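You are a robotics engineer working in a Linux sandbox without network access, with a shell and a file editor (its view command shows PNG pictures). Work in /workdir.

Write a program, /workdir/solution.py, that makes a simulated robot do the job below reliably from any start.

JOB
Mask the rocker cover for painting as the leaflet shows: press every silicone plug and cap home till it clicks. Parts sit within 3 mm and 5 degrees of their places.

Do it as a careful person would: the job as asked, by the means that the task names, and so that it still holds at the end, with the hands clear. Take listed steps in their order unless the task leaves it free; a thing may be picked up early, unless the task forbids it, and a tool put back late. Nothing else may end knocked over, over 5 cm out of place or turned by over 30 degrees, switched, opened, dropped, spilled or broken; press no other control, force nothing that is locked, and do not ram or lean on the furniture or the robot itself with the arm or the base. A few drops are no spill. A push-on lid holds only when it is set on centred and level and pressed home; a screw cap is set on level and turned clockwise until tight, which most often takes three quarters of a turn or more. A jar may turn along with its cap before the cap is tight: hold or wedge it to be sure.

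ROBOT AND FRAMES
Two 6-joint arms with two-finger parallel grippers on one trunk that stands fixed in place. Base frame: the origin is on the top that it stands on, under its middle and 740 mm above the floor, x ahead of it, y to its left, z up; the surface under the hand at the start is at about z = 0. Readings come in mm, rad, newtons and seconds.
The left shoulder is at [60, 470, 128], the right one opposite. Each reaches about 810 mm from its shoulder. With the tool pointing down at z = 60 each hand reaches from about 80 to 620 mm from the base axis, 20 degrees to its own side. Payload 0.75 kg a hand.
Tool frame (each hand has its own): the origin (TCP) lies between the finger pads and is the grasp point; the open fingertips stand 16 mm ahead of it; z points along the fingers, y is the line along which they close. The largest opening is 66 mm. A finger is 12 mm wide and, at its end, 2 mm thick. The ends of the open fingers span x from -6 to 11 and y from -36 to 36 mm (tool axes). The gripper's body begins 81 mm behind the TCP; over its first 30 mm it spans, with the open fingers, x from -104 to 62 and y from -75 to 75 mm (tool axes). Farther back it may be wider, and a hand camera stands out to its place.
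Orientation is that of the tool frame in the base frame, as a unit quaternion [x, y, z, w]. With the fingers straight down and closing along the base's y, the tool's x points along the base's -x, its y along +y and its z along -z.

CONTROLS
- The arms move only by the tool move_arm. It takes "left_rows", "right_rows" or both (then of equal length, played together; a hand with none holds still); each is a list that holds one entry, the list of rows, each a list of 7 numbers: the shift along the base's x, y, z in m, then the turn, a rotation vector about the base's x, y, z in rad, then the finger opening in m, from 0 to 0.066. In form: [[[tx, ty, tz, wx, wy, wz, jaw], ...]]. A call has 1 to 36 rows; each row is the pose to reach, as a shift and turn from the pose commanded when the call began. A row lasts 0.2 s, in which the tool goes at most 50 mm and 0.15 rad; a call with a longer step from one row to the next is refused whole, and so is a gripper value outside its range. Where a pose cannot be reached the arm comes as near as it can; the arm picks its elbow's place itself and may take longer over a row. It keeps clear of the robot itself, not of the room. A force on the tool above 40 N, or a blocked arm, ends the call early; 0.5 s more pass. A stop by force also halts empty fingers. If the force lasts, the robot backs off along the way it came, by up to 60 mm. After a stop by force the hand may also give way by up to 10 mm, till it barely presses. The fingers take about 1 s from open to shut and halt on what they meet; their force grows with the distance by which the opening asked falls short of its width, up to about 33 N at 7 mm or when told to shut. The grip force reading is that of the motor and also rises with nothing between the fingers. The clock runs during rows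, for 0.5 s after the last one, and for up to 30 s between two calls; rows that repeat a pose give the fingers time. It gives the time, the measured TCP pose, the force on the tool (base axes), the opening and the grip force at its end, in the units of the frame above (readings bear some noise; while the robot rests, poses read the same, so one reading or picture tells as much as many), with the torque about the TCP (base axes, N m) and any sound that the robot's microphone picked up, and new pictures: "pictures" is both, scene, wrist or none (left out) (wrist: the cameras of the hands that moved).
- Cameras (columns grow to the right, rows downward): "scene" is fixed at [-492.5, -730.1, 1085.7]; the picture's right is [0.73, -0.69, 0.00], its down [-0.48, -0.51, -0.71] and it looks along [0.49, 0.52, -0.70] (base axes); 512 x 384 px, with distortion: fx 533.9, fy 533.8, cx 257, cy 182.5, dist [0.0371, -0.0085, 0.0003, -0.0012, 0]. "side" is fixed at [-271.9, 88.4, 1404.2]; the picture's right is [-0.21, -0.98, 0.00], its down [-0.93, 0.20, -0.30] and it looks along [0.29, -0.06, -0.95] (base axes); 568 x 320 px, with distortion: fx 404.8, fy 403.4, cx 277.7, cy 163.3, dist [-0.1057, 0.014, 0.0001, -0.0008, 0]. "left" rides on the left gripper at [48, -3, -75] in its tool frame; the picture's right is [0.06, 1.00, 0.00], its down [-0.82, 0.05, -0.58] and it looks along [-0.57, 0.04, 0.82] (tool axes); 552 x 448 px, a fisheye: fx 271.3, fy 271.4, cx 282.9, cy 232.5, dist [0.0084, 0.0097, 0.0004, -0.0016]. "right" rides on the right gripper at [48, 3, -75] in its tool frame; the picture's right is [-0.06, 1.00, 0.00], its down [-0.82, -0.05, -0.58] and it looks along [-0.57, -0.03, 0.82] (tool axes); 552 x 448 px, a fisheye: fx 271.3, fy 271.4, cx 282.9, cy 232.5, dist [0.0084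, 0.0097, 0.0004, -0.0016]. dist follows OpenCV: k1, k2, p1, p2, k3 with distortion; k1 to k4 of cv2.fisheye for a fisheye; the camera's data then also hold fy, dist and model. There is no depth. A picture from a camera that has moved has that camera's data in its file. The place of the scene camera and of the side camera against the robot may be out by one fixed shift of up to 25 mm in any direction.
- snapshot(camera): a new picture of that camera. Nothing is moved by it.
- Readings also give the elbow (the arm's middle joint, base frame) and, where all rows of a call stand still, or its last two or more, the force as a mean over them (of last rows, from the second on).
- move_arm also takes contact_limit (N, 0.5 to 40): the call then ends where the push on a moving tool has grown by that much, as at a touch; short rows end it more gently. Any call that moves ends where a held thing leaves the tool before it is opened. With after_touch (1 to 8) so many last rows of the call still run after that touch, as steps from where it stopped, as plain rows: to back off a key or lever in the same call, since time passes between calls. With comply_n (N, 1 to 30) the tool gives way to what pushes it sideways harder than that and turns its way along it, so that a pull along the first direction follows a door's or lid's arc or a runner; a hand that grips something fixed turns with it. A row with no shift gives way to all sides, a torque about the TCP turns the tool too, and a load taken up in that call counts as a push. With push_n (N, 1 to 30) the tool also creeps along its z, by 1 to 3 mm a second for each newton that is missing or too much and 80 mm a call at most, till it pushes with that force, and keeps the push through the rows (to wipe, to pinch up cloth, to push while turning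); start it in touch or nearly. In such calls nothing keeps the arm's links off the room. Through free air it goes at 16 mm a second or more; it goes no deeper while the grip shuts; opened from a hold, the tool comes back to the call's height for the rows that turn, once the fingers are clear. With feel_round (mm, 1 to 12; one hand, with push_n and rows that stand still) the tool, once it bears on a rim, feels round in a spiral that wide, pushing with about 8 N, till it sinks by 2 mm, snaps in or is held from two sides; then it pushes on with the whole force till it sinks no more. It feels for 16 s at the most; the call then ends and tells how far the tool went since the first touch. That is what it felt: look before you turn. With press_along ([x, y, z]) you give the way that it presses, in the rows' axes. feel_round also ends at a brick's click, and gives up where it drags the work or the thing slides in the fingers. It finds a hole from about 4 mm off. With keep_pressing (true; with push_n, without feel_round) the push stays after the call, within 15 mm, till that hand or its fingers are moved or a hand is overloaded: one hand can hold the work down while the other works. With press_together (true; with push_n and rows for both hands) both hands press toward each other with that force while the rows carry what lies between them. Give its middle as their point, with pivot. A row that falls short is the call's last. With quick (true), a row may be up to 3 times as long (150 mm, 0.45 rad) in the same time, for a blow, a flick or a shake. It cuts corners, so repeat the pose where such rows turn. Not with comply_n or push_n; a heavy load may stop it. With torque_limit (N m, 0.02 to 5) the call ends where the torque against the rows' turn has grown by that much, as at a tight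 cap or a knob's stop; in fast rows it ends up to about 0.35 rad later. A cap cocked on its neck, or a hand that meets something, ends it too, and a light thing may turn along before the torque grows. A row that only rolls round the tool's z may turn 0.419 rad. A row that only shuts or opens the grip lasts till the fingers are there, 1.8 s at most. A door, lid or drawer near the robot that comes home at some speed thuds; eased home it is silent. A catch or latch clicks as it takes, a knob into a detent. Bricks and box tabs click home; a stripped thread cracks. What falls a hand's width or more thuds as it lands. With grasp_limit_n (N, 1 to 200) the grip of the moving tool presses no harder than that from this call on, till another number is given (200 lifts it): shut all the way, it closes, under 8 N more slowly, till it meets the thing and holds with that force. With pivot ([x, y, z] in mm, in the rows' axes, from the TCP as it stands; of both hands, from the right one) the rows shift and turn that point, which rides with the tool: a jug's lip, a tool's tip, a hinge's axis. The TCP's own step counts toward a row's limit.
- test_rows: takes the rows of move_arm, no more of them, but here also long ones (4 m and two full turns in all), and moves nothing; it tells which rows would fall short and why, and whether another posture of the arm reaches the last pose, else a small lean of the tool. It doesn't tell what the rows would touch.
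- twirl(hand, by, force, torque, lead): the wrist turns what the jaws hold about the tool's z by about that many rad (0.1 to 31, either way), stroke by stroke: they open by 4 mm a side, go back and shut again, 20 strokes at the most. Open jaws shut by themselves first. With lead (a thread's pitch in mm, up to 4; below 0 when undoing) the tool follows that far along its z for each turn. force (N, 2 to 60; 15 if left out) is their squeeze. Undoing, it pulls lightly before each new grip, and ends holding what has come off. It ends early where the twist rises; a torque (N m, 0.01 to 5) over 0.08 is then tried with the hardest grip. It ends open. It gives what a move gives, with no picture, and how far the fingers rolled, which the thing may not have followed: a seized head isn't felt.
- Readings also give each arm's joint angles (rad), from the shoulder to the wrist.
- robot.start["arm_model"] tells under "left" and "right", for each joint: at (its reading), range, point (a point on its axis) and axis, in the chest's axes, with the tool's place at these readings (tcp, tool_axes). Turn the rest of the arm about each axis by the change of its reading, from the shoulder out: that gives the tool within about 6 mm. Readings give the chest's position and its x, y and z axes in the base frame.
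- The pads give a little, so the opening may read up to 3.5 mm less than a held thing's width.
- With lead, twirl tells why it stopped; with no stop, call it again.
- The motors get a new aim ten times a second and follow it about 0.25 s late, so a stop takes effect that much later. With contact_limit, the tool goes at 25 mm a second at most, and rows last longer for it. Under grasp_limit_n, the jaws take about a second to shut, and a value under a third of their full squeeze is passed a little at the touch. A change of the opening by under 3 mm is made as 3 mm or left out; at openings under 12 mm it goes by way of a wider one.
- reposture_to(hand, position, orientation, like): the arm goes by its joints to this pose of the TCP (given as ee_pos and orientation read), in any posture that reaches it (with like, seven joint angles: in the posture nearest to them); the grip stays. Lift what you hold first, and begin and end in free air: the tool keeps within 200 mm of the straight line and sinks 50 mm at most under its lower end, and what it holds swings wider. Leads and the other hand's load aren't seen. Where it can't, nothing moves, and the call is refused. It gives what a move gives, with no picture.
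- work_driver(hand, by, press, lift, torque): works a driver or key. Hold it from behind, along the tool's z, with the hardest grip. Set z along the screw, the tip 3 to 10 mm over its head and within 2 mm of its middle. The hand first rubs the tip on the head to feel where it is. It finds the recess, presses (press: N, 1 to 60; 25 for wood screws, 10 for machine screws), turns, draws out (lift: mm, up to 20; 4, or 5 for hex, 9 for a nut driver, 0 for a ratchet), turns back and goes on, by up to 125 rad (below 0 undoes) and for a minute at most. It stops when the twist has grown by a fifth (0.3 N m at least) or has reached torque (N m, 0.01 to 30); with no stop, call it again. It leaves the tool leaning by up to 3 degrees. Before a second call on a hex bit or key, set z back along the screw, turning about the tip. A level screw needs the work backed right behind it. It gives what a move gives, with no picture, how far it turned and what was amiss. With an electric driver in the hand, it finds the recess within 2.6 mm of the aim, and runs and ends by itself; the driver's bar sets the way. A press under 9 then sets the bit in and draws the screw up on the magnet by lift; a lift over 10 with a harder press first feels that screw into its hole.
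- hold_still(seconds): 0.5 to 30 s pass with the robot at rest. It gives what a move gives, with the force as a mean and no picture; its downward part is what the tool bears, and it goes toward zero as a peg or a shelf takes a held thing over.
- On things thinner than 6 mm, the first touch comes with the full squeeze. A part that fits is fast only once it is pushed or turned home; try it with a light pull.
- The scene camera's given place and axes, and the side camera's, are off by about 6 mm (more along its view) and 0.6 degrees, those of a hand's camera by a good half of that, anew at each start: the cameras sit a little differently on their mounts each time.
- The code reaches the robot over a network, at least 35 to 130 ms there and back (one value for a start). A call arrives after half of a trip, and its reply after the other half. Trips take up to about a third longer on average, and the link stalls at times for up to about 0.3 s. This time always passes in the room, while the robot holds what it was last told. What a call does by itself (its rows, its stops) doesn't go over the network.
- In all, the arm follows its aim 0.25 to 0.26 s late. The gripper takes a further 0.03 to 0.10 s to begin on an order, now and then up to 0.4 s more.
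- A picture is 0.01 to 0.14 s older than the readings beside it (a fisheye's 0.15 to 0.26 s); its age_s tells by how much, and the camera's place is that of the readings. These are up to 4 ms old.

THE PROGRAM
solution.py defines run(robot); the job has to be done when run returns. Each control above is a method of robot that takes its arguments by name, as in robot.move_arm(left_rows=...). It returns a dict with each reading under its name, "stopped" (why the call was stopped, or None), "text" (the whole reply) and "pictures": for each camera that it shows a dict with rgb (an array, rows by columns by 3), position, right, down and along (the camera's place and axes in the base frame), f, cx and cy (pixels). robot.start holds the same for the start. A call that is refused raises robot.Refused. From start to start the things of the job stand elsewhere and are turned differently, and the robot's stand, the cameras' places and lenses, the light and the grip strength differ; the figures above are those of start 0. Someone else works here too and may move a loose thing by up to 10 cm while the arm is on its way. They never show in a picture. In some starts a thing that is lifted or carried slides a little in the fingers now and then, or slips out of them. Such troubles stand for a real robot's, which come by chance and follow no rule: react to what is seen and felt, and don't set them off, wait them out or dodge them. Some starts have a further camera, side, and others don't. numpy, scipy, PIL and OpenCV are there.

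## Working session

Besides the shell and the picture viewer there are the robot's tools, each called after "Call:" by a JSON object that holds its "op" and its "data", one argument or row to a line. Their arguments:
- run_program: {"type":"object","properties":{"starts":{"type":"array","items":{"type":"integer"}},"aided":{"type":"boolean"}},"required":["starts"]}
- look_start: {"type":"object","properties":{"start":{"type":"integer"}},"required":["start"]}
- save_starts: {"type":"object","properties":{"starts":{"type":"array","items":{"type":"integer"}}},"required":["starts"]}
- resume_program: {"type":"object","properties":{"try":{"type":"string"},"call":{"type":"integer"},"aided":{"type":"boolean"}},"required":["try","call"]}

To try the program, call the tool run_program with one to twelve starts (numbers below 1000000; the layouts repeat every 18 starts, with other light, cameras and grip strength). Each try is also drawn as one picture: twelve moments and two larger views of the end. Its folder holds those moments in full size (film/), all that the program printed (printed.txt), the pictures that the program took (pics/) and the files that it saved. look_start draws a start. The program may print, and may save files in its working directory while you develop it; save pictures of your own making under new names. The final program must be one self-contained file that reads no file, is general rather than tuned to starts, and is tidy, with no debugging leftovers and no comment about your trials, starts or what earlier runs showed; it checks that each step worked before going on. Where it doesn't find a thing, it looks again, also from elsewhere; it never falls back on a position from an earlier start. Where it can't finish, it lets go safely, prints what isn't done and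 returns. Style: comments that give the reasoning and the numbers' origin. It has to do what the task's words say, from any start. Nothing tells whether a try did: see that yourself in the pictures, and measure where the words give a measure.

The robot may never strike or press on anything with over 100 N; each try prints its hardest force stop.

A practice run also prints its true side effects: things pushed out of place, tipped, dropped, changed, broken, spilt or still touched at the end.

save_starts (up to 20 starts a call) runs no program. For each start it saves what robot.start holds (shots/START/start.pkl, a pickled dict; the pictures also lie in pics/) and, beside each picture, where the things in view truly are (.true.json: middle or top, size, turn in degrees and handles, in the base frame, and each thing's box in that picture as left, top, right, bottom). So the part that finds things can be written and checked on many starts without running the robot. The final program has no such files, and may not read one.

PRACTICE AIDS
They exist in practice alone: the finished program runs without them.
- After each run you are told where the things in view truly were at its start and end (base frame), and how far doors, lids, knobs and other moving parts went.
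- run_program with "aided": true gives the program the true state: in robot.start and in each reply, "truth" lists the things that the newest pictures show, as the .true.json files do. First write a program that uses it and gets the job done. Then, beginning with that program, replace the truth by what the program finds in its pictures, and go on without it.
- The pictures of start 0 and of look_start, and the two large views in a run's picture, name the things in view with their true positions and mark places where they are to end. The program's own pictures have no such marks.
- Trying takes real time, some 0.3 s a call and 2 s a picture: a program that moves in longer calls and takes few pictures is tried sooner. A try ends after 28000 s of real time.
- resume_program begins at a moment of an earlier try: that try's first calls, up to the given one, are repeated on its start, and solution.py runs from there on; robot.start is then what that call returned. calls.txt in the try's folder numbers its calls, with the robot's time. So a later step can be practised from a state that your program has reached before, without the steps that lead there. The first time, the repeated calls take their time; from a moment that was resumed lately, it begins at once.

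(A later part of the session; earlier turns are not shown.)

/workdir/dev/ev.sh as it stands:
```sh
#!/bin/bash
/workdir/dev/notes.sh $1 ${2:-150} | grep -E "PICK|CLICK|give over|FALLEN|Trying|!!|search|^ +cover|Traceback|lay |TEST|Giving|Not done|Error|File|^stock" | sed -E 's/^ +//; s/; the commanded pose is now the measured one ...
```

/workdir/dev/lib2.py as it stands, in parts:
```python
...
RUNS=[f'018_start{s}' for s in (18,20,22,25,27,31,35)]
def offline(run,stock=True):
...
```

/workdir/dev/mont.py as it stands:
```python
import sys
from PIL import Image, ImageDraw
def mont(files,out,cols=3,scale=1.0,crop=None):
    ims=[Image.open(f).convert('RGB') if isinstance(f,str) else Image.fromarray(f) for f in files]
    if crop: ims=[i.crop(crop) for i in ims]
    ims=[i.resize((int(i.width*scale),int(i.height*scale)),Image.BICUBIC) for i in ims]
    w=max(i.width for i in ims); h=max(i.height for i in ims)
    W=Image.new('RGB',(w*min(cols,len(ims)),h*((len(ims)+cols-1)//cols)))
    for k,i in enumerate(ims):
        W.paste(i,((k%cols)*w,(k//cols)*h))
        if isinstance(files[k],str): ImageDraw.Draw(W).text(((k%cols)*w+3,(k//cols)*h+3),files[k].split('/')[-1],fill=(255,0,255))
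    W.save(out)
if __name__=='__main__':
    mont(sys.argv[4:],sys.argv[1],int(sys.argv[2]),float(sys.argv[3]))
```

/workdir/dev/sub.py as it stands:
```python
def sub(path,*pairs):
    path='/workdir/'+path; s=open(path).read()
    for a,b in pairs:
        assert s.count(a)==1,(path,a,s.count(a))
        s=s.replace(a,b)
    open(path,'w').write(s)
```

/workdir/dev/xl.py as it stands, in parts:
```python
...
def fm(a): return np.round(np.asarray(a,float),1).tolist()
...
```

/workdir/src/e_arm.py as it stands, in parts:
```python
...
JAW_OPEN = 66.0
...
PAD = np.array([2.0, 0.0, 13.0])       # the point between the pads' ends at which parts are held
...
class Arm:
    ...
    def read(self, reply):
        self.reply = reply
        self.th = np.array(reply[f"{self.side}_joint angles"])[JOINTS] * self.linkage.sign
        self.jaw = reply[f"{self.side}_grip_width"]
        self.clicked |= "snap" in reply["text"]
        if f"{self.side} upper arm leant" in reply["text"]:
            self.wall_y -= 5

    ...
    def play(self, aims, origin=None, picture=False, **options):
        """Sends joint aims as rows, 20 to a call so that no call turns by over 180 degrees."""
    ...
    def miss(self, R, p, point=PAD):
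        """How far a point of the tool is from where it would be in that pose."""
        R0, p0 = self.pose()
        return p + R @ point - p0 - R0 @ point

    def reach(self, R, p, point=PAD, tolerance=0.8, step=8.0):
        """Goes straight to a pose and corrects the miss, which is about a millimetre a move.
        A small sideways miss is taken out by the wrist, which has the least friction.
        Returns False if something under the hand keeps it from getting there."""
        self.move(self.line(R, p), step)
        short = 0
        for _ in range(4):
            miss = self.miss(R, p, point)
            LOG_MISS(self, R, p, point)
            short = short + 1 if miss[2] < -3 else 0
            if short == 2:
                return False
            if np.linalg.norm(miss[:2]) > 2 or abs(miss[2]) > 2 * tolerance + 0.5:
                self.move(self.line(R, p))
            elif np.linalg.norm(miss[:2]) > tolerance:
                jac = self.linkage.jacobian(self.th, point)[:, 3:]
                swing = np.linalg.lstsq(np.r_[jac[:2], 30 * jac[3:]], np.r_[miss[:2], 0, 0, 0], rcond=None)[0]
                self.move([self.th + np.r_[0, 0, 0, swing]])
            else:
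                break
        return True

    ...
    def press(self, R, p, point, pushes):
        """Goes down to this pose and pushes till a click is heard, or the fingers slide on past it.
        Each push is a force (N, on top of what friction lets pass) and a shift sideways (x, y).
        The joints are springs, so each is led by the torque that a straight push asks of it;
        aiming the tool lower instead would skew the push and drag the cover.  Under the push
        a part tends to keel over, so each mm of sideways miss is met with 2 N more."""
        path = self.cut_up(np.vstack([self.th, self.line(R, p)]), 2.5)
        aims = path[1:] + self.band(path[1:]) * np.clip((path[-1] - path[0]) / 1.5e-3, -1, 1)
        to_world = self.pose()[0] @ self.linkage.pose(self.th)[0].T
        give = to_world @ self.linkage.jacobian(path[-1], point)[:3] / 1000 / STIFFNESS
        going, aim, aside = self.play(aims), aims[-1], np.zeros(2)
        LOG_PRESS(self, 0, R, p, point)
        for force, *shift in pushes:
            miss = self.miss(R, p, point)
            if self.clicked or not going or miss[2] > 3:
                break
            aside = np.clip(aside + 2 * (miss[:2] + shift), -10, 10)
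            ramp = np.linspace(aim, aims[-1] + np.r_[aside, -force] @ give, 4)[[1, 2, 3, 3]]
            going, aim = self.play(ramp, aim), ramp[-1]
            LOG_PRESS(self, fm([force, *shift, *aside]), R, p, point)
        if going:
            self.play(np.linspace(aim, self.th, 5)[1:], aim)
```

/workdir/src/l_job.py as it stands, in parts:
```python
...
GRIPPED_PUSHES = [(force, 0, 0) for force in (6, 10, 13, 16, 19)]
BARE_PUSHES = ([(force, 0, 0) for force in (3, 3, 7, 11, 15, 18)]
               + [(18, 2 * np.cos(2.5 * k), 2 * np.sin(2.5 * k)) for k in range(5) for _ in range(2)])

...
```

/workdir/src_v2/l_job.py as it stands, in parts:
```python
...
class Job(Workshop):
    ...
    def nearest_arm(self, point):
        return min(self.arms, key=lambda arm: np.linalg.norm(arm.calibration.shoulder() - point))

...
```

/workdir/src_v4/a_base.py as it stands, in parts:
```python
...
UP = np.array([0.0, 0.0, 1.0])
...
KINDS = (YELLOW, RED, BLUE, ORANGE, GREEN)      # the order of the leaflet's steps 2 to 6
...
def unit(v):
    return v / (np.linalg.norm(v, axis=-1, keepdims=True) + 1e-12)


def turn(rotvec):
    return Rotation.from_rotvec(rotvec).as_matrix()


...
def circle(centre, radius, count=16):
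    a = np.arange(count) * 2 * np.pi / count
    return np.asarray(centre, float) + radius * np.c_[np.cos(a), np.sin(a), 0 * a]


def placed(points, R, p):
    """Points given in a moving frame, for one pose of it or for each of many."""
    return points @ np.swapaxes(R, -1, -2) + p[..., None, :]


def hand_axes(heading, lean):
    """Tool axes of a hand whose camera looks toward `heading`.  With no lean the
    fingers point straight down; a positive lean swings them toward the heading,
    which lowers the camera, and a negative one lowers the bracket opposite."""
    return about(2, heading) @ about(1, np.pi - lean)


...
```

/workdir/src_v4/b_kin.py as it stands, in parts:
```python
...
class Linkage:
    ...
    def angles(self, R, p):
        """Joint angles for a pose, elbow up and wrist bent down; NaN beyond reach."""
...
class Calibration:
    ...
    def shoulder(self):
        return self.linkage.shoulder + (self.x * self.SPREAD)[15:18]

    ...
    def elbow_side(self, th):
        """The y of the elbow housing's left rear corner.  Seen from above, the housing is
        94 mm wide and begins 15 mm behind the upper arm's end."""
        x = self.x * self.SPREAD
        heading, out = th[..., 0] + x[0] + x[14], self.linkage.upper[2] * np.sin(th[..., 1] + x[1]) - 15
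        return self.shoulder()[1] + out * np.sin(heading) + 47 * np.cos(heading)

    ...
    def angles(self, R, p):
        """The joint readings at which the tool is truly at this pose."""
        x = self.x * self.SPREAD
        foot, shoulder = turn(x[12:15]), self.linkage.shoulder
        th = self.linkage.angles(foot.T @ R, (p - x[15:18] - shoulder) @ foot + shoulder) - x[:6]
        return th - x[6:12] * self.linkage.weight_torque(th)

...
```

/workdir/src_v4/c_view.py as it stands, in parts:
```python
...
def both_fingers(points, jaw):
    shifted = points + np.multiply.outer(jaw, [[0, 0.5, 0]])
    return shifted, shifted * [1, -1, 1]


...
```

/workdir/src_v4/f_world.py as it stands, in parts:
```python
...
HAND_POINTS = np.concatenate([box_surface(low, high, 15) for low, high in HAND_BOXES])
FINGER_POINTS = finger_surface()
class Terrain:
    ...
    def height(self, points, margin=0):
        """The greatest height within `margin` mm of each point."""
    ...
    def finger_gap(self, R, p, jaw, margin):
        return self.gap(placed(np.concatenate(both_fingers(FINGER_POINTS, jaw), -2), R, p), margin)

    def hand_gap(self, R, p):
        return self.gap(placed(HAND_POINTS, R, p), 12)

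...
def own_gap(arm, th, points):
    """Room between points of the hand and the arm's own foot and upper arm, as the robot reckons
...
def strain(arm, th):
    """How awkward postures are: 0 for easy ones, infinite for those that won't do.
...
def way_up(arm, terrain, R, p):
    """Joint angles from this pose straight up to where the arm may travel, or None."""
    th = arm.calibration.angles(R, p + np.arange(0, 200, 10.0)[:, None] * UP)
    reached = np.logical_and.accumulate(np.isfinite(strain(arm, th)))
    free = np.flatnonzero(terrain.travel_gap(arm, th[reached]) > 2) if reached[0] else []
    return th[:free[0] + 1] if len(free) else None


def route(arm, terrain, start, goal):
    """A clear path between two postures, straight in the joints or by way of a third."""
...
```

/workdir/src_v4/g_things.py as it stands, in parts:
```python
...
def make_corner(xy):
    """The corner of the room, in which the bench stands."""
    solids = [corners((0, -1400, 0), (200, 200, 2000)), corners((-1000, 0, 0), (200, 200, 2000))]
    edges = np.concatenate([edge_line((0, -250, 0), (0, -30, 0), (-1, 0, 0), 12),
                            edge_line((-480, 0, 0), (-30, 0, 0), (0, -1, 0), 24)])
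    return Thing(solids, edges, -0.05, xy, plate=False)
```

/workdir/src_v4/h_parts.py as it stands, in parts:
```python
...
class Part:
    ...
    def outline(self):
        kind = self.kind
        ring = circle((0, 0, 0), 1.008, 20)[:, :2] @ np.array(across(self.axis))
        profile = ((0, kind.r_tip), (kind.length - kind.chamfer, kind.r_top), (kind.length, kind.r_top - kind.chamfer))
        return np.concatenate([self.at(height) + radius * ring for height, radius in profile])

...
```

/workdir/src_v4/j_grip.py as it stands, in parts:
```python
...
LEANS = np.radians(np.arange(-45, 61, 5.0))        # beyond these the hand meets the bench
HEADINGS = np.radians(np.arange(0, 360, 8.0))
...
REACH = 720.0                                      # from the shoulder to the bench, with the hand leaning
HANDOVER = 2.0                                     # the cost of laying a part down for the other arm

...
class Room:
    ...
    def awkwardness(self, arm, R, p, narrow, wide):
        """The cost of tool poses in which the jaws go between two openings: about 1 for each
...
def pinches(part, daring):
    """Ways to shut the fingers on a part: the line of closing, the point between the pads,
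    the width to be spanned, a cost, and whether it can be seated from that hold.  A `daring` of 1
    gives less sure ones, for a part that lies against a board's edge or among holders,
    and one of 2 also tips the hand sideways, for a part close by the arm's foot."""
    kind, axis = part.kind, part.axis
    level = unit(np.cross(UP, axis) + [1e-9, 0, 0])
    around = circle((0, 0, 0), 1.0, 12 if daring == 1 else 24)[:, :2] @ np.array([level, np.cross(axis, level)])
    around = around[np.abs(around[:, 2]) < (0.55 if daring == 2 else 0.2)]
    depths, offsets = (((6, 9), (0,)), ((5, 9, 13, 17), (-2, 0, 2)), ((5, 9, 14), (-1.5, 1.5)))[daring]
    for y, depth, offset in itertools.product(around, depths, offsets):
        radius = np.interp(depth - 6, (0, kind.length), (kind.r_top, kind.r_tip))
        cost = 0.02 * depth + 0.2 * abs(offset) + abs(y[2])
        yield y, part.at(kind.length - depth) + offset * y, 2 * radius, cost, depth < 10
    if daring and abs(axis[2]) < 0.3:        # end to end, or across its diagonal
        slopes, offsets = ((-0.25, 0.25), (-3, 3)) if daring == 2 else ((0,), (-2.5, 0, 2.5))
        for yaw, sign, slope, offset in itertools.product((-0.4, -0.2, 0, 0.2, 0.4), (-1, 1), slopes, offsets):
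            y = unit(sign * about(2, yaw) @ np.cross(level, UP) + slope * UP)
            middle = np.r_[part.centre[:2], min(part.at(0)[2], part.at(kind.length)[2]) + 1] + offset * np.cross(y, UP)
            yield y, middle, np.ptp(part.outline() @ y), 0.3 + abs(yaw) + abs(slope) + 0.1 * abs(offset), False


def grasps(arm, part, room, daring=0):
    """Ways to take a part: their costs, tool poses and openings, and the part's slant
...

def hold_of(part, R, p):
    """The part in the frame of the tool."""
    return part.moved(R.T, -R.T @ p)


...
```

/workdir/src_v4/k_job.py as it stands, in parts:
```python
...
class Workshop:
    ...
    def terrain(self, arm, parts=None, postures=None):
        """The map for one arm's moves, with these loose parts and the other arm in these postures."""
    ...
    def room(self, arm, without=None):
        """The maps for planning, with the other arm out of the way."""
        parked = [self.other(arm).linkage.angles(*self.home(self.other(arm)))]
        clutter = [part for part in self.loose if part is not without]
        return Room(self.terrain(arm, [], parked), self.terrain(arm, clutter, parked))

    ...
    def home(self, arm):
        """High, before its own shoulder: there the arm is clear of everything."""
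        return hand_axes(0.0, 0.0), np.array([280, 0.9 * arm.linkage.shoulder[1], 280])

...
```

Call:
{"op": "resume_program", "data": {
  "try": "032_start70",
  "call": 237,
  "aided": true
}}

```text
start 70: the program ran to its end; ended at 629 s after 21 calls; force stops 0; side effects: none; picture: runs/038_start70/film.png
truly, at the start (base frame, mm): yellow filler plug middle [66.0, 293.0, 16.0], turned 126.0 degrees; red well plug middle [116.0, 238.0, 28.0], turned -90.0 degrees; red well plug middle [207.0, 363.0, 12.0], turned 150.0 degrees; red well plug middle [288.0, 239.0, 12.0], turned -126.0 degrees; blue thread plug middle [259.0, 332.0, 18.0], turned -151.0 degrees; blue thread plug middle [151.0, 277.0, 18.0], turned -59.0 degrees; blue thread plug middle [220.0, 229.0, 18.0], turned 78.0 degrees; blue thread plug middle [112.0, 342.0, 18.0], turned 112.0 degrees; orange stub cap middle [148.0, -361.0, 9.0], turned -101.0 degrees; orange stub cap middle [245.0, -301.0, 21.0], turned 153.0 degrees; green stud cap middle [199.0, -250.0, 18.0], turned 103.0 degrees; green stud cap middle [59.0, -283.0, 6.0], turned -109.0 degrees; green stud cap middle [186.0, -318.0, 18.0], turned 109.0 degrees; green stud cap middle [282.0, -228.0, 6.0], turned -127.0 degrees; masking leaflet middle [421.0, 45.0, 133.0], turned -92.0 degrees; rocker cover middle [170.0, -10.0, 34.0], turned -90.0 degrees
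truly, at the end (base frame, mm): yellow filler plug middle [126.0, 110.0, 60.0], turned -106.0 degrees; red well plug middle [170.0, 70.0, 60.0], turned -36.0 degrees; red well plug middle [170.0, -90.0, 60.0], turned -83.0 degrees; red well plug middle [170.0, -10.0, 60.0], turned 47.0 degrees; blue thread plug middle [170.0, -142.0, 59.0], turned 48.0 degrees; blue thread plug middle [150.0, 277.0, 18.0], turned -60.0 degrees; blue thread plug middle [220.0, 230.0, 18.0], turned 78.0 degrees; blue thread plug middle [112.0, 344.0, 18.0], turned 106.0 degrees; orange stub cap middle [148.0, -361.0, 9.0], turned -101.0 degrees; orange stub cap middle [245.0, -301.0, 21.0], turned 153.0 degrees; green stud cap middle [199.0, -250.0, 18.0], turned 103.0 degrees; green stud cap middle [59.0, -283.0, 6.0], turned -109.0 degrees; green stud cap middle [186.0, -318.0, 18.0], turned 109.0 degrees; green stud cap middle [282.0, -228.0, 6.0], turned -127.0 degrees; rocker cover middle [170.0, -10.0, 34.0], turned -90.0 degrees; cap board middle [169.0, -275.0, 11.0], turned -90.0 degrees
[([170.0, -140.0, 59.0], 14, 50.0, [42.0, 76.0]), ([170.0, -10.0, 34.0], -90.0)]
    tamp [ 0.55 -5.66] [  -0.71 -130.25   58.08] [-0.02  0.26  0.97]
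F 0 [-0.5, 0.1, 1.5] [-0.4, 0.0, 9.7] False [([170.0, -140.0, 59.0], 16, 50.0, [42.0, 76.0])]
F [3.0, 0.6, -5.7, 2.0, -10.0] [2.5, -5.9, 0.8] [-3.9, 3.8, 17.0] False [([171.0, -142.0, 59.0], 7, 50.0, [43.0, 75.0])]
F [3.0, 0.6, -5.7, -1.9, -9.6] [2.1, -8.2, 0.5] [4.3, 2.7, 20.8] False [([170.0, -143.0, 59.0], 11, 49.0, [43.0, 75.0])]
F [7.0, 0.6, -5.7, -5.0, -4.5] [-1.4, -6.4, 0.8] [8.8, -3.7, 26.8] True [([169.0, -142.0, 59.0], 4, 47.0, [43.0, 74.0])]
    TAMP CLICK blue thread plug [   0. -132.] 1.0 [-0.6   0.08 -0.49]
```

```bash
cd /workdir; for r in runs/02[4-9]* runs/03[0-2]*; do [ -f $r/notes.txt ] && awk '/^ +F /{sub(/^ +/,""); gsub(/[][,]/," "); lv=$2; fz=$8; dz=$5} /CLICK/{ print $1,$2,lv,fz,dz}' $r/notes.txt; done | grep -v blue | awk '{k=$1" "$2" L"$3; n[k]++; s[k]=s[k]" "int($4)} END{for(k in n) print k, n[k], s[k]}' | sort
cd dev; python3 - <<'EOF'
from sub import sub
sub('src/e_arm.py',("""        going, aim, aside = self.play(aims), aims[-1], np.zeros(2)
""","""        going, aim, aside = self.play(aims), aims[-1], np.zeros(2)
        goal = p
"""),("""            miss = self.miss(R, p, point)
            if self.clicked or not going or miss[2] > 3:
                break
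            aside = np.clip(aside + 2 * (miss[:2] + shift), -10, 10)
            ramp = np.linspace(aim, aims[-1] + np.r_[aside, -force] @ give, 4)[[1, 2, 3, 3]]
""","""            miss = self.miss(R, goal, point)
            if self.clicked or not going or miss[2] > 3:
                break
            aside, goal = np.clip(aside + 1.5 * miss[:2], -8, 8), p + [*shift, 0]
            lead = aims[-1] - path[-1] + np.r_[aside, -force] @ give
            ramp = np.linspace(aim, self.calibration.angles(R, goal) + lead, 4)[[1, 2, 3, 3]]
"""),("is met with 2 N more","is met with 1.5 N more"))
EOF
```

```text
CLICK green L0 1  8
CLICK green L13 4  19 21 22 25
CLICK green L7 18  15 6 19 17 13 10 14 12 13 13 14 17 14 11 11 14 6 15
CLICK orange L0 1  11
CLICK orange L7 11  12 11 11 16 11 14 16 11 11 20 13
CLICK red L13 25  19 18 25 18 24 20 18 21 20 23 27 24 24 25 20 18 19 16 18 23 19 23 23 22 26
CLICK red L19 2  21 19
CLICK yellow L13 9  28 26 17 15 17 24 20 25 18
LOG_NOTE("TAMP CLICK" L19 1  26
LOG_NOTE("TAMP CLICK" L30 1  5
NOCLICK orange L19 5  1 0 11 1 34
NOCLICK v48 L25 1  3
```

```bash
cd /workdir/dev; python3 - <<'EOF'
from sub import sub
sub('src/l_job.py',("""BARE_PUSHES = ([(force, 0, 0) for force in (3, 3, 7, 11, 15, 18)]
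               + [(18, 2 * np.cos(2.5 * k), 2 * np.sin(2.5 * k)) for k in range(5) for _ in range(2)])""",
"""BARE_PUSHES = ([(force, 0, 0) for force in (3, 3, 7, 10, 13, 16, 19)]
               + [(16, 2 * np.cos(2.5 * k), 2 * np.sin(2.5 * k)) for k in range(5) for _ in range(2)])"""))
EOF
./ev.sh 032_start64 170 | tail -32 | head -22; cat > g1.py <<'EOF'
from lib2 import *
W,V=offline(sys.argv[1]); A=W.arms[0]
print('shoulder',fm(A.calibration.shoulder()))
for p in W.loose: print(p.kind.name[:3],fm(p.centre),fm(p.axis),'r %.0f'%np.linalg.norm((p.centre-W.nearest_arm(p.centre).calibration.shoulder())[:2]))
T=W.terrain(A); c=A.calibration.shoulder()[:2]
m=T.maps[0]; x0,y0=(c-T.CORNER).astype(int); im=np.clip(m[y0-300:y0+20,x0-60:x0+300]*6,0,255).astype(np.uint8)
im=cv2.resize(cv2.applyColorMap(im,cv2.COLORMAP_JET),None,fx=2,fy=2,interpolation=0); cv2.circle(im,(120,600),242,(255,255,255),1)
cv2.imwrite('/workdir/v/a.png',im[::-1])
EOF
python3 g1.py 032_start64
```

```text
stock [('yel',(0.76)),('red',(0.89)),('red',(0.81)),('red',(0.78)),('blu',(0.82)),('blu',(0.82)),('blu',(0.79)),('blu',(0.63)),('ora',(0.88)),('ora',(0.88)),('gre',(0.77)
PICK yel t134 v28 cost 0.3 [-54.1,317.8,28.5] az1.00 -> (-44,120) l - lean 40 sup 0.69 d [-1.0,-0.4,-0.3] str 0
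Trying again: no clear way for the left arm.
Trying again: no clear way for the left arm. => ok
PICK red t192 v33 cost 0.1 [-54.5,247.5,27.5] az1.00 -> (0,80) l - lean 15 sup 0.77 d [-0.2,0.3,0.9] str 0 => ok
PICK red t246 v38 cost 0.1 [15.7,219.9,27.8] az1.00 -> (0,0) l - lean 20 sup 0.69 d [-0.0,0.2,0.4] str 0 => ok
PICK red t308 v45 cost 0.3 [71.2,207.8,27.8] az1.00 -> (0,-80) l - lean 35 sup 0.69 d [-0.1,-0.8,0.4] str 0 => ok
PICK blu t376 v56 cost 0.7 [74.8,350.3,17.8] az0.14 -> (-48,-40) l - lean -45 sup 0.86 d [-0.6,-0.3,-0.2] str 0 => ok
PICK blu t460 v67 cost 1.6 [123.9,250.7,5.8] az0.14 -> (-48,40) l - lean 45 sup 0.81 d [-0.3,1.2,0.4] str 0 => ok
PICK blu t524 v72 cost 4.9 [-2.0,265.0,17.8] az0.14 -> (0,-132) l l lean -5 sup 0.85 d [-0.2,0.1,-0.4] str 0
lay left 0.04 0.78 [203.21 262.39   5.77] [0.41 0.9  0.14]
PICK blu t588 v76 cost 0.7 [204.5,262.8,5.8] az0.14 -> (0,-132) l - lean -35 sup 0.74 d [0.6,-0.3,-0.6] str 0 => ok
search [  4. 280.   0.]
search [-70. 210.   0.]
search [110. 210.   0.]
search [-70. 390.   0.]
search [110. 390.   0.]
search [260. 330.   0.]
search [-70.   0.   0.]
search [110.   0.   0.]
search [ -70. -210.    0.]
shoulder [-106.7, 481.0, 129.5]
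yel [-54.1, 317.8, 28.5] [0.0, 0.0, 1.0] r 171
red [15.7, 219.9, 27.8] [0.0, 0.0, 1.0] r 288
red [-54.5, 247.5, 27.5] [0.0, 0.0, 1.0] r 239
red [71.2, 207.8, 27.8] [-0.0, 0.0, 1.0] r 326
blu [-2.0, 265.0, 17.8] [0.7, 0.6, 0.1] r 240
blu [123.9, 250.7, 5.8] [0.3, -0.9, 0.1] r 326
blu [74.8, 350.3, 17.8] [0.9, -0.3, 0.1] r 224
blu [-33.9, 361.7, 5.8] [1.0, 0.1, 0.1] r 140
ora [3.5, -251.7, 21.2] [-0.8, 0.6, 0.0] r 239
ora [47.7, -348.0, 13.0] [0.0, 0.0, -1.0] r 194
gre [115.0, -228.2, 5.9] [-0.9, 0.4, 0.0] r 324
gre [-83.4, -221.5, 17.9] [-0.5, 0.9, 0.0] r 242
gre [46.6, -275.7, 17.9] [0.6, -0.8, 0.0] r 243
gre [94.0, -293.5, 11.7] [0.0, 0.0, -1.0] r 264
```

View /workdir/v/a.png

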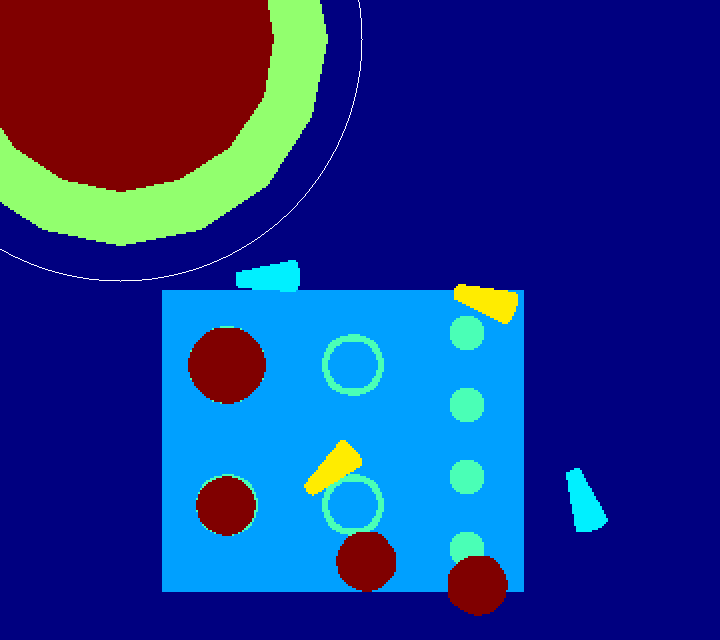

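```bash
cd /workdir/dev; cat > g2.py <<'EOF'
from lib2 import *
W,V=offline(sys.argv[1]); A=W.arms[0]
part=min(W.loose,key=lambda p:np.linalg.norm((p.centre-A.calibration.shoulder())[:2]))
W.loose=[p for p in W.loose if p is part or p.kind.cap]; room=W.room(A,without=part)
pickle.dump(0,open('/tmp/x','wb'))
for daring in (0,1,2):
    y, centre, width, cost, seatable = (np.repeat(column, 2 * len(LEANS), 0) for column in zip(*pinches(part, daring)))
    clear = np.resize(np.repeat((4.5, 2.5), len(LEANS)), len(y)); x = unit(np.cross(y, UP))
    R = np.stack([x, y, np.cross(x, y)], -1) @ hand_axes(0.0, np.resize(LEANS, len(y)))
    p, jaw = centre - R @ PAD, np.minimum(width + 2 * clear, JAW_OPEN)
    lift = np.maximum(0, 0.6 - np.minimum(room.firm.finger_gap(R, p, jaw, 1), room.firm.finger_gap(R, p, width - 4, 0)))
    upward = np.cross(x, y); p = p + upward * (lift / upward[:, 2])[:, None]
    depth=((centre[:, None] - placed(FINGER_POINTS, R, p)) * upward[:, None]).sum(-1).max(1); ok=depth>2
    th=A.calibration.angles(R,p); st=np.isfinite(strain(A,th)); st2=np.isfinite(strain(A,A.calibration.angles(R,p+60*UP)))
    th=np.nan_to_num(th)
    own=np.minimum.reduce([own_gap(A,th,pts) for pts in (HAND_POINTS[::3],*both_fingers(FINGER_POINTS[::5],jaw))])
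    hand=room.cluttered.hand_gap(R,p)>4
    print(daring,len(y),'deep',ok.sum(),'strain',st.sum(),st2.sum(),'own',(st&(own>0)).sum(),'deep+strain',(ok&st&st2).sum(),'all',(ok&st&st2&(own>0)&hand).sum(),'best own',own[ok&st&st2].max(initial=-99),'best depth',depth[st&st2&(own>0)].max(initial=-99))
    m=st&~st2; 
    k=np.flatnonzero(ok&(own>0))
    if len(k):
        t=A.calibration.angles(R[k],p[k]); print(np.round(t[:6],2), np.round(A.calibration.elbow_side(t[:6])),A.wall_y)
print(A.linkage.limits.T)
EOF
python3 g2.py 032_start64
```

```text
0 176 deep 0 strain 60 44 own 43 deep+strain 0 all 0 best own -99.0 best depth -5.592677159360023
1 2376 deep 5 strain 736 603 own 359 deep+strain 0 all 0 best own -99.0 best depth -0.6277961197182019
2 4400 deep 0 strain 1908 1554 own 1069 deep+strain 0 all 0 best own -99.0 best depth -1.4778306787334774
[[-3.05 -1.82  0.03 -3.05 -1.83 -3.05]
 [ 3.05  1.22  3.11  3.05  2.2   3.05]]
```

```bash
cd /workdir/dev; cat p6.py; cat ../src/g_things.py | sed -n 50,108p
```

```text
from lib2 import *
W,V=offline(RUNS[0],stock=False)
cases=[(0,(170,-10),GREEN,(68,-335,6)),(0,(170,-10),YELLOW,(85,337,28)),(1,(170,-10),YELLOW,(53,330,16)),(2,(220,40),BLUE,(166,357,18)),(4,(270,-10),BLUE,(192,382,6)),(6,(270,40),BLUE,(198,425,6)),(7,(270,40),YELLOW,(162,376,16)),
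(8,(220,-10),GREEN,(137,-353,6)),(9,(270,-10),YELLOW,(150,340,16)),(10,(170,-10),BLUE,(136,352,6)),(16,(170,-10),BLUE,(112,342,18)),(16,(170,-10),ORANGE,(148,-361,9))]
for b in W.boards: b.yaw=0.
W.boards[0].p=np.array([0,280,0.]); W.boards[1].p=np.array([0,-265,0.])
for lay,c,kind,pos in cases:
    for A in W.arms:
        A.calibration.x[:]=0; A.calibration.x[15:17]=-np.array(c)/200; A.th=A.linkage.angles(*W.home(A))
    W.loose=[]; A=W.arms[pos[1]<0]; room=W.room(A); o=[]; t0=time.time()
    for a in (np.arange(12)*30*D if not kind.cap else np.arange(6)*30*D) if pos[2]<25 else [0]:
        rise=np.arctan2(kind.r_top-kind.r_tip,kind.length) if pos[2]<25 else np.pi/2
        part=Part(kind,np.array(pos,float)-[*c,0],np.array([np.cos(a)*np.cos(rise),np.sin(a)*np.cos(rise),np.sin(rise)]))
        cost,R,p,jaw,sl=grasps(A,part,room); terr=W.terrain(A,[part])
        ok=[k for k in np.argsort(cost)[:8] if np.isfinite(cost[k]) and way_up(A,terr,R[k],p[k]) is not None]
        o.append('%.1f'%cost[ok[0]] if ok else 'WAY' if np.isfinite(cost.min()) else 'inf')
    print(lay,kind.name[:3],' '.join(o),'%.0fs'%(time.time()-t0))
        best, span = np.r_[self.p[:2], self.yaw], np.r_[span, swing * radius]
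        for step in (9.0, 3.0, 1.0):
            grid = np.meshgrid(*[np.arange(-(s // step), s // step + 1) * step for s in span])
            poses = best + np.stack(grid, -1).reshape(-1, 3) / [1, 1, radius]
            score, seen = self.match(views, poses * [1, 1, 0], poses[:, 2], 0.7 * step)
            best, span = poses[score.argmax()], np.minimum(span, 1.4 * step)
        self.quality = (score.max(), seen[score.argmax()])
        if score.max() < max(4, 0.15 * seen[score.argmax()]):
            return False
        self.p, self.yaw, self.found = best * [1, 1, 0], best[2], True
        return True


def make_cover():
    solids = [corners(-FLANGE * [1, 1, 0], FLANGE), corners(-DECK * [1, 1, 0], DECK)]
    solids += [circle((*xy, kind.z_mouth), kind.r_fit if kind.cap else kind.r_boss) for kind, xy in PLACES]
    return Thing(solids, edge_frame(*FLANGE), -0.1, (0, 0))


def make_board(half_x, half_y, holders, z_holders, xy):
    """A 12 mm board with rings or pins (x, y, radius) that may hold parts."""
    solids = [corners((-half_x, -half_y, 0), (half_x, half_y, 12))]
    for x, y, r in holders:
        outer, inner = (circle((x, y, z_holders), radius) for radius in (r, r - 2.5))
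        # A small part may lie within a wide ring, so that is mapped as a wall.
        solids += [outer] if r < 10 else [np.r_[outer[[k - 1, k]], inner[[k - 1, k]]] for k in range(len(outer))]
    return Thing(solids, edge_frame(half_x, half_y, 12), 0.07, xy)


def make_boards():
    """They are first looked for beside the cover's two ends."""
    rings = [(62, y, 8.5) for y in (-54, -18, 18, 54)] + [(5, 38, 15), (5, -32, 15), (-58, -32, 15), (-58, 38, 19)]
    pins = [(x, y, r) for x, r in ((55, 2.7), (5, 2.7), (-50, 5.5)) for y in (-27.5, 27.5)]
    return [make_board(90, 75, rings, 19, (0, 280)), make_board(85, 60, pins, 21, (0, -265))]


# The leaflet is an A3 card that leans back on a stand; its origin is the middle of its lower edge.
LEAFLET_FACE = np.array([[0, -210, 0], [0, 210, 0], [134, 210, 265], [134, -210, 265.0]])


def leaflet_steps(x, half_width):
    slope = LEAFLET_FACE[2, 0] / LEAFLET_FACE[2, 2]
    return [corners((x + slope * z, -half_width, 0), (200, half_width, z + 9)) for z in range(0, 265, 9)]


def make_leaflet():
    a, b, c, d = LEAFLET_FACE
    edges = np.concatenate([edge_line(0.97 * a, 0.97 * b, (-1, 0, 0), 15),
                            edge_line(0.95 * a + 0.05 * d, 0.5 * (a + d), (0, -1, 0), 5),
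                            edge_line(0.95 * b + 0.05 * c, 0.5 * (b + c), (0, 1, 0), 5)])
    return Thing(leaflet_steps(-3, 218), edges, -0.06, (160, 0), plate=False)


def make_corner(xy):
    """The corner of the room, in which the bench stands."""
    solids = [corners((0, -1400, 0), (200, 200, 2000)), corners((-1000, 0, 0), (200, 200, 2000))]
    edges = np.concatenate([edge_line((0, -250, 0), (0, -30, 0), (-1, 0, 0), 12),
                            edge_line((-480, 0, 0), (-30, 0, 0), (0, -1, 0), 24)])
    return Thing(solids, edges, -0.05, xy, plate=False)
```

```bash
cd /workdir/dev; cat > p7.py <<'EOF'
from lib2 import *
W,V=offline(RUNS[0],stock=False); rng=np.random.default_rng(int(sys.argv[1]) if len(sys.argv)>1 else 0)
for b in W.boards: b.yaw=0.
W.boards[0].p=np.array([0,280,0.]); W.boards[1].p=np.array([0,-265,0.])
W.loose=[]; res={}; t0=time.time()
for c in ((170,-10),(170,40),(220,40),(270,-10)):
    for A in W.arms:
        A.calibration.x[:]=0; A.calibration.x[15:17]=-np.array(c)/200; A.th=A.linkage.angles(*W.home(A))
    W.arms[0].wall_y=605; W.corner=make_corner((400,605))
    rooms=[W.room(A) for A in W.arms]; G=rooms[0].firm
    for n in range(30):
        kind=KINDS[[0,1,2,2,3,4,4][rng.integers(7)]]; b=W.boards[kind.cap]; A=W.arms[kind.cap]; room=rooms[kind.cap]
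        rise=np.arctan2(kind.r_top-kind.r_tip,kind.length)
        while 1:
            a=rng.uniform(0,6.283); ax=np.array([np.cos(a)*np.cos(rise),np.sin(a)*np.cos(rise),np.sin(rise)])
            xy=b.p[:2]+rng.uniform(-1,1,2)*(120,100); part=Part(kind,np.r_[xy,0],ax); o=np.concatenate([part.outline(),0.5*(part.outline()[:20]+part.outline()[20:40])])
            h=G.height(o); 
            if h.max()!=h.min() or h.max()>12 or np.linalg.norm(xy-A.calibration.shoulder()[:2])<134: continue
            if G.height(o,3).max()==h.max(): continue
            part.centre[2]=h.max()-o[:,2].min(); break
        cost,R,p,jaw,sl=grasps(A,part,room); terr=W.terrain(A,[part])
        ok=[k for k in np.argsort(cost)[:8] if np.isfinite(cost[k]) and way_up(A,terr,R[k],p[k]) is not None]
        r='ok' if ok else 'WAY' if np.isfinite(cost.min()) else 'inf'; res.setdefault(kind.name[:3],[]).append(cost[ok[0]] if ok else 99)
        if not ok: print(c,kind.name[:3],r,fm(part.centre),'a %.0f'%(a/D),'r %.0f'%np.linalg.norm(xy-A.calibration.shoulder()[:2]))
for k,v in res.items(): print(k,len(v),(np.array(v)>90).sum(),np.percentile(v,[25,50,75]))
print(time.time()-t0)
EOF
python3 p7.py
```

```text
(170, -10) blu inf [-98.9, 259.0, 5.8] a 261 r 221
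(170, -10) blu inf [-55.0, 255.1, 17.8] a 86 r 231
gre 36 0 [0.16 0.97 1.3 ]
ora 22 0 [0.12 0.33 1.22]
yel 14 0 [0.12 0.12 0.15]
blu 32 2 [0.15 1.19 1.66]
red 16 0 [0.12 0.12 1.19]
28.41076683998108
```

```bash
cd /workdir/dev; python3 - <<'EOF'
from sub import sub
sub('src/j_grip.py',("slopes, offsets = ((-0.25, 0.25), (-3, 3)) if daring == 2 else ((0,), (-2.5, 0, 2.5))","slopes, offsets = ((-0.25, 0.25), (-4.5, -2, 2, 4.5)) if daring == 2 else ((0,), (-4.5, -2.5, 0, 2.5, 4.5))"))
EOF
python3 g2.py 032_start64; python3 p7.py;  python3 p7.py 1
```

```text
0 176 deep 0 strain 60 44 own 43 deep+strain 0 all 0 best own -99.0 best depth -5.592677159360023
1 3256 deep 23 strain 990 839 own 474 deep+strain 0 all 0 best own -99.0 best depth -0.6277961197182019
2 6160 deep 0 strain 2621 2104 own 1463 deep+strain 0 all 0 best own -99.0 best depth -0.8237530350228153
[[-3.05 -1.82  0.03 -3.05 -1.83 -3.05]
 [ 3.05  1.22  3.11  3.05  2.2   3.05]]
(170, -10) blu inf [-55.0, 255.1, 17.8] a 86 r 231
gre 36 0 [0.16 0.97 1.3 ]
ora 22 0 [0.12 0.33 1.22]
yel 14 0 [0.12 0.12 0.15]
blu 32 1 [0.15 1.19 1.66]
red 16 0 [0.12 0.12 1.19]
35.77965807914734
blu 45 0 [0.18 1.34 1.67]
gre 27 0 [0.13 1.26 1.5 ]
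red 15 0 [0.12 0.12 0.19]
yel 15 0 [0.12 0.12 0.12]
ora 18 0 [0.12 0.73 1.25]
32.9352126121521
```

```bash
cd /workdir/dev; cat >> g2.py <<'EOF'
    k=np.flatnonzero(ok)
    for i in k[:23:2]:
        t=A.calibration.angles(R[i],p[i]); print('lean %.0f'%(np.resize(LEANS,len(y))[i]/D),fm(y[i]),fm(R[i][:,2]*10),fm(centre[i]),np.round(t,2),'%.1f'%depth[i])
print(W.boards[0].p,W.boards[0].yaw,part.centre,part.axis,part.outline()[:,1].min())
EOF
python3 g2.py 032_start64
```

```text
  File "/workdir/dev/g2.py", line 24
    k=np.flatnonzero(ok)
IndentationError: unexpected indent
```

```bash
cd /workdir/dev; sed -i '/^print(A.linkage.limits.T)/d' g2.py; python3 g2.py 032_start64
```

```text
0 176 deep 0 strain 60 44 own 43 deep+strain 0 all 0 best own -99.0 best depth -5.592677159360023
1 3256 deep 23 strain 990 839 own 474 deep+strain 0 all 0 best own -99.0 best depth -0.6277961197182019
lean -10 [-1.0, 0.1, 0.0] [-0.3, -1.7, -9.8] [-33.3, 366.2, 4.7] [-0.78 -0.59  2.87 -0.19  0.75 -2.03] 3.7
lean -10 [-1.0, -0.1, 0.0] [0.1, -1.7, -9.8] [-34.1, 364.2, 4.7] [-0.84 -0.61  2.89 -0.14  0.73 -2.33] 3.7
lean -10 [-1.0, -0.1, 0.0] [0.1, -1.7, -9.8] [-34.1, 364.2, 4.7] [-0.84 -0.61  2.89 -0.14  0.73 -2.33] 4.1
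lean -15 [-1.0, -0.1, 0.0] [0.1, -2.6, -9.7] [-34.2, 366.2, 4.7] [-0.7  -0.68  2.93 -0.27  0.72 -2.1 ] 4.1
lean -5 [-1.0, -0.1, 0.0] [0.0, -0.9, -10.0] [-34.2, 366.2, 4.7] [-0.93 -0.55  2.85 -0.05  0.76 -2.48] 4.1
lean 5 [-1.0, -0.1, 0.0] [-0.0, 0.9, -10.0] [-34.2, 366.2, 4.7] [-1.07 -0.4   2.75  0.07  0.86 -2.7 ] 4.1
lean -10 [-1.0, -0.1, 0.0] [0.1, -1.7, -9.8] [-34.2, 366.2, 4.7] [-0.83 -0.62  2.89 -0.15  0.73 -2.32] 4.1
lean 0 [-1.0, -0.1, 0.0] [-0.0, 0.0, -10.0] [-34.2, 366.2, 4.7] [-1.01 -0.48  2.8   0.02  0.8  -2.61] 4.1
lean 10 [-1.0, -0.1, 0.0] [-0.1, 1.7, -9.8] [-34.2, 366.2, 4.7] [-1.12 -0.33  2.71  0.1   0.91 -2.78] 4.1
lean 10 [1.0, 0.1, 0.0] [0.1, -1.7, -9.8] [-34.2, 366.2, 4.7] [-0.85 -0.61  2.88 -0.14  0.72  0.8 ] 4.1
lean 5 [1.0, 0.1, 0.0] [0.0, -0.9, -10.0] [-34.2, 366.2, 4.7] [-0.95 -0.54  2.84 -0.05  0.76  0.64] 4.1
lean 15 [1.0, 0.1, 0.0] [0.1, -2.6, -9.7] [-34.2, 366.2, 4.7] [-0.73 -0.67  2.92 -0.26  0.71  1.  ] 4.1
2 6160 deep 0 strain 2621 2104 own 1463 deep+strain 0 all 0 best own -99.0 best depth -0.8237530350228153
[  4. 280.   0.] 0.0 [-33.95 361.72   5.77] [0.99 0.05 0.14] 354.68771225910234
```

```bash
cd /workdir/dev; python3 - <<'EOF'
from sub import sub
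s=open('/workdir/src/j_grip.py').read()
i=s.index('def hold_of(')
s=s[:i]+'''def shoves(arm, part, before, after, random):
    """Costs, tool poses and strokes by which the shut fingertips push a part that cannot be
    gripped along a free lane, away from the arm's foot.  The room `after` is without the part."""
    outline, n = part.outline() - part.centre, 4000
    floor = part.centre[2] + outline[:, 2].min()
    strokes = circle((0, 0, 0), SHOVE, 72)
    lanes = part.centre + 0.7 * outline + np.linspace(0, 1, 15)[:, None, None, None] * strokes[:, None]
    blocked = after.cluttered.height(lanes).max((0, 2)) > floor + 2
    k = random.choice(np.flatnonzero(blocked == blocked.min()), n)
    stroke, ahead = strokes[k], unit(strokes[k])
    R = hand_axes(random.choice(HEADINGS, n), random.choice(LEANS, n))
    behind = (ahead @ outline.T).min(1, keepdims=True) - random.uniform(3, 14, (n, 1))
    p = part.centre + behind * ahead + random.uniform(-3, 3, (n, 1)) * np.cross(ahead, UP) - R @ PAD
    p[:, 2] += floor + 2 - placed(np.concatenate(both_fingers(FINGER_POINTS, 0.0)), R, p)[..., 2].min(1)
    cost = np.where(blocked[k], np.inf, before.awkwardness(arm, R, p, 0.0, 0.0))
    ok = np.flatnonzero(cost < 8)
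    cost[ok] += sum(after.awkwardness(arm, R[ok], p[ok] + t * stroke[ok], 0.0, 0.0) for t in (0.3, 0.6, 1)) / 3 - 8
    return cost - np.linalg.norm(part.centre + stroke - arm.calibration.shoulder(), axis=1) / 50, R, p, stroke


'''+s[i:]
s=s.replace('''HANDOVER = 2.0 ''','''SHOVE = 60.0                                       # mm by which a cornered part is pushed out
HANDOVER = 2.0 ''')
s=s.replace('''    cost[ok] += sum(after.awkwardness(arm, R[ok], p[ok] + t * stroke[ok], 0.0, 0.0) for t in (0.3, 0.6, 1)) / 3 - 8
''','''    cost[cost >= 8] = np.inf
    cost[ok] += sum(after.awkwardness(arm, R[ok], p[ok] + t * stroke[ok], 0.0, 0.0) for t in (0.3, 0.6, 1)) / 3
''')
open('/workdir/src/j_grip.py','w').write(s)
EOF
cat > g3.py <<'EOF'
from lib2 import *
W,V=offline(sys.argv[1]); A=W.arms[0]
part=min(W.loose,key=lambda p:np.linalg.norm((p.centre-A.calibration.shoulder())[:2]))
W.loose=[p for p in W.loose if p is part or p.kind.cap]
for it in range(3):
    before,after=W.room(A),W.room(A,without=part)
    g=grasps(A,part,after); print('grasp',g[0].min(),fm(part.centre))
    t0=time.time(); cost,R,p,s=shoves(A,part,before,after,W.random); print(np.isfinite(cost).sum(),time.time()-t0)
    for k in np.argsort(cost)[:4]:
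        w=way_up(A,before.cluttered,R[k],p[k])
        print('%.1f'%cost[k],fm(R[k][:,2]*10),fm(R[k][:,1]*10),fm(p[k]+R[k]@PAD-part.centre),fm(s[k]),None if w is None else len(w), None if w is None else route(A,before.cluttered,A.th,w[-1]) is not None)
    part.centre=part.centre+0.85*s[cost.argmin()]
EOF
python3 g3.py 032_start64
```

```text
grasp inf [-33.9, 361.7, 5.8]
0 0.20672869682312012
inf [0.2, 6.4, -7.7] [-10.0, 0.3, 0.0] [-15.9, -13.9, 3.2] [46.0, 38.6, 0.0] None None
inf [-0.5, 5.0, -8.7] [-9.9, -1.0, 0.0] [-17.0, -13.0, 2.9] [42.4, 42.4, 0.0] None None
inf [0.1, 2.6, -9.7] [-10.0, 0.3, 0.0] [-11.2, -18.9, 2.0] [25.4, 54.4, 0.0] None None
inf [1.7, 0.0, -9.8] [0.0, 10.0, 0.0] [20.8, 1.9, 1.6] [-60.0, 0.0, 0.0] None None
grasp 0.12 [5.1, 394.5, 5.8]
190 0.3593788146972656
-4.3 [-0.2, 5.7, -8.2] [10.0, 0.3, 0.0] [-22.9, -11.4, 3.1] [52.0, 30.0, 0.0] None None
-4.3 [-4.4, 3.7, -8.2] [6.4, 7.7, 0.0] [-23.5, -13.6, 3.1] [52.0, 30.0, 0.0] 8 True
-4.3 [-0.2, 5.7, -8.2] [10.0, 0.3, 0.0] [-22.8, -16.5, 3.1] [52.0, 30.0, 0.0] None None
-4.3 [-2.8, 4.1, -8.7] [8.3, 5.6, 0.0] [-25.1, -13.9, 2.9] [52.0, 30.0, 0.0] 8 True
grasp 0.12 [49.3, 420.0, 5.8]
719 0.7001445293426514
-5.2 [-2.5, -0.7, -9.7] [-2.8, 9.6, 0.0] [-20.3, 16.2, 2.0] [49.1, -34.4, 0.0] 10 True
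-5.1 [-5.9, -2.6, -7.7] [-4.1, 9.1, 0.0] [-18.7, 19.5, 3.2] [46.0, -38.6, 0.0] 10 True
-5.1 [-1.7, 0.2, -9.8] [1.4, 9.9, 0.0] [-18.3, 17.9, 1.6] [46.0, -38.6, 0.0] 7 True
-5.1 [-3.8, -3.2, -8.7] [-6.4, 7.7, 0.0] [-21.0, 10.1, 2.9] [54.4, -25.4, 0.0] 11 True
```

```bash
cd /workdir/dev; cat > g4.py <<'EOF'
from lib2 import *
W,V=offline(sys.argv[1]); A=W.arms[0]
part=min(W.loose,key=lambda p:np.linalg.norm((p.centre-A.calibration.shoulder())[:2]))
W.loose=[p for p in W.loose if p is part or p.kind.cap]
before,after=W.room(A),W.room(A,without=part); print(A.wall_y)
for h,l in ((180,30),(180,40),(180,50),(170,45),(160,45),(150,40),(0,-35),(0,-45),(-15,-45),(-30,-45)):
    R=hand_axes(np.array([h*D]),np.array([l*D])); p=np.array([[-58,363,0.]])-R@PAD
    p[:,2]+=2-placed(np.concatenate(both_fingers(FINGER_POINTS,0.0)),R,p)[...,2].min(1)
    th=A.calibration.angles(R,p); t2=A.calibration.angles(R,p+60*UP)
    print(h,l,np.round(th[0],2),'elb %.0f %.0f'%(A.calibration.elbow_side(th)[0],A.calibration.elbow_side(t2)[0]),'own',fm([own_gap(A,th,pts)[0] for pts in (HAND_POINTS[::3],*both_fingers(FINGER_POINTS[::5],0.))]),'firm',fm(before.firm.finger_gap(R,p,0.,1)),'clut',fm(before.cluttered.finger_gap(R,p,0.,1)),'hand',fm(before.cluttered.hand_gap(R,p)),before.awkwardness(A,R,p,0.,0.))
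EOF
python3 g4.py 032_start64
```

```text
603.0004403482587
180 30 [-0.66 -0.15  2.65 -0.33  1.08  2.74] elb 555 591 own [-1.2, 9.2, -10.1] firm [1.1] clut [-6.1] hand [13.9] [inf]
180 40 [-0.58  0.01  2.59 -0.37  1.18  2.85] elb 528 562 own [-5.5, 8.6, -5.5] firm [-0.8] clut [-7.3] hand [29.3] [inf]
180 50 [-0.52  0.16  2.52 -0.39  1.28  2.93] elb 506 538 own [3.1, 8.1, -4.8] firm [-2.9] clut [-8.7] hand [4.4] [inf]
170 45 [-0.64  0.11  2.51 -0.32  1.26  2.93] elb 508 545 own [12.7, 7.3, -3.0] firm [-4.6] clut [-8.0] hand [14.1] [inf]
160 45 [-0.74  0.14  2.47 -0.26  1.28  2.96] elb 499 539 own [27.3, 6.4, -0.2] firm [-4.6] clut [-8.0] hand [14.1] [inf]
150 40 [-0.85  0.08  2.48 -0.2   1.25  2.98] elb 506 548 own [24.6, 5.8, 1.1] firm [-6.5] clut [-7.3] hand [22.3] [inf]
0 -35 [-0.61 -0.05  2.61 -0.35  1.12 -0.33] elb 538 573 own [0.0, -9.2, 9.1] firm [-1.1] clut [-7.5] hand [21.9] [inf]
0 -45 [-0.54  0.1   2.55 -0.37  1.22 -0.24] elb 514 547 own [9.2, -4.9, 8.6] firm [-3.4] clut [-9.0] hand [-1.5] [inf]
-15 -45 [-0.68  0.14  2.48 -0.29  1.26 -0.19] elb 501 539 own [15.7, 0.9, 9.1] firm [-5.6] clut [-9.0] hand [-8.5] [inf]
-30 -45 [-0.83  0.17  2.43 -0.2   1.3  -0.14] elb 487 529 own [19.0, 2.5, 9.7] firm [-7.5] clut [-9.0] hand [-8.5] [inf]
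```

```bash
cd /workdir/dev; python3 - <<'EOF'
from sub import sub
sub('src/j_grip.py',("""    R = hand_axes(random.choice(HEADINGS, n), random.choice(LEANS, n))
    behind""","""    R = turn(random.uniform(-0.7, 0.7, (n, 3)) * [1, 1, 0]) @ hand_axes(random.choice(HEADINGS, n), 0.0)
    behind"""),("part.outline() - part.centre, 4000","part.outline() - part.centre, 20000"),("random.uniform(3, 14, (n, 1))","random.uniform(3, 16, (n, 1))"))
EOF
python3 g3.py 032_start64
```

```text
grasp inf [-33.9, 361.7, 5.8]
0 0.8336024284362793
inf [6.1, 0.9, -7.9] [1.9, 9.5, 2.6] [-15.0, -11.5, 3.4] [46.0, 38.6, 0.0] None None
inf [2.2, 4.3, -8.7] [-0.5, 9.0, 4.3] [-14.9, -16.6, 2.3] [42.4, 42.4, 0.0] None None
inf [5.5, -2.1, -8.0] [4.0, 9.2, 0.3] [-10.7, -21.7, 3.2] [25.4, 54.4, 0.0] None None
inf [1.5, -6.1, -7.8] [0.5, 7.9, -6.1] [29.7, 0.7, 1.9] [-60.0, 0.0, 0.0] None None
grasp 0.12 [5.1, 394.5, 5.8]
1873 1.909522294998169
-4.4 [-0.8, 5.3, -8.5] [-7.3, 5.5, 4.1] [-23.5, -11.5, 2.8] [56.4, 20.5, 0.0] None None
-4.4 [-4.2, 2.9, -8.6] [6.3, 7.7, -0.4] [-25.9, -11.1, 3.0] [56.4, 20.5, 0.0] 8 True
-4.4 [0.1, 6.2, -7.9] [7.9, -4.9, -3.7] [-24.1, -10.7, 3.3] [56.4, 20.5, 0.0] 10 True
-4.3 [-1.8, 5.7, -8.0] [7.7, 5.9, 2.5] [-21.6, -9.4, 3.4] [56.4, 20.5, 0.0] 8 True
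grasp 0.12 [53.0, 411.9, 5.8]
6161 4.642663478851318
-5.3 [-5.7, -2.7, -7.8] [-4.1, -7.2, 5.5] [-28.5, 10.2, 2.6] [54.4, -25.4, 0.0] 9 True
-5.3 [-3.3, 2.8, -9.0] [-9.3, -2.8, 2.5] [-26.8, 14.7, 2.8] [54.4, -25.4, 0.0] 10 True
-5.3 [-1.9, -0.1, -9.8] [-2.7, 9.6, 0.5] [-22.0, 13.1, 1.8] [54.4, -25.4, 0.0] 8 True
-5.3 [-5.1, -1.8, -8.4] [-7.9, 4.8, 3.8] [-26.7, 11.8, 3.0] [54.4, -25.4, 0.0] 9 True
```

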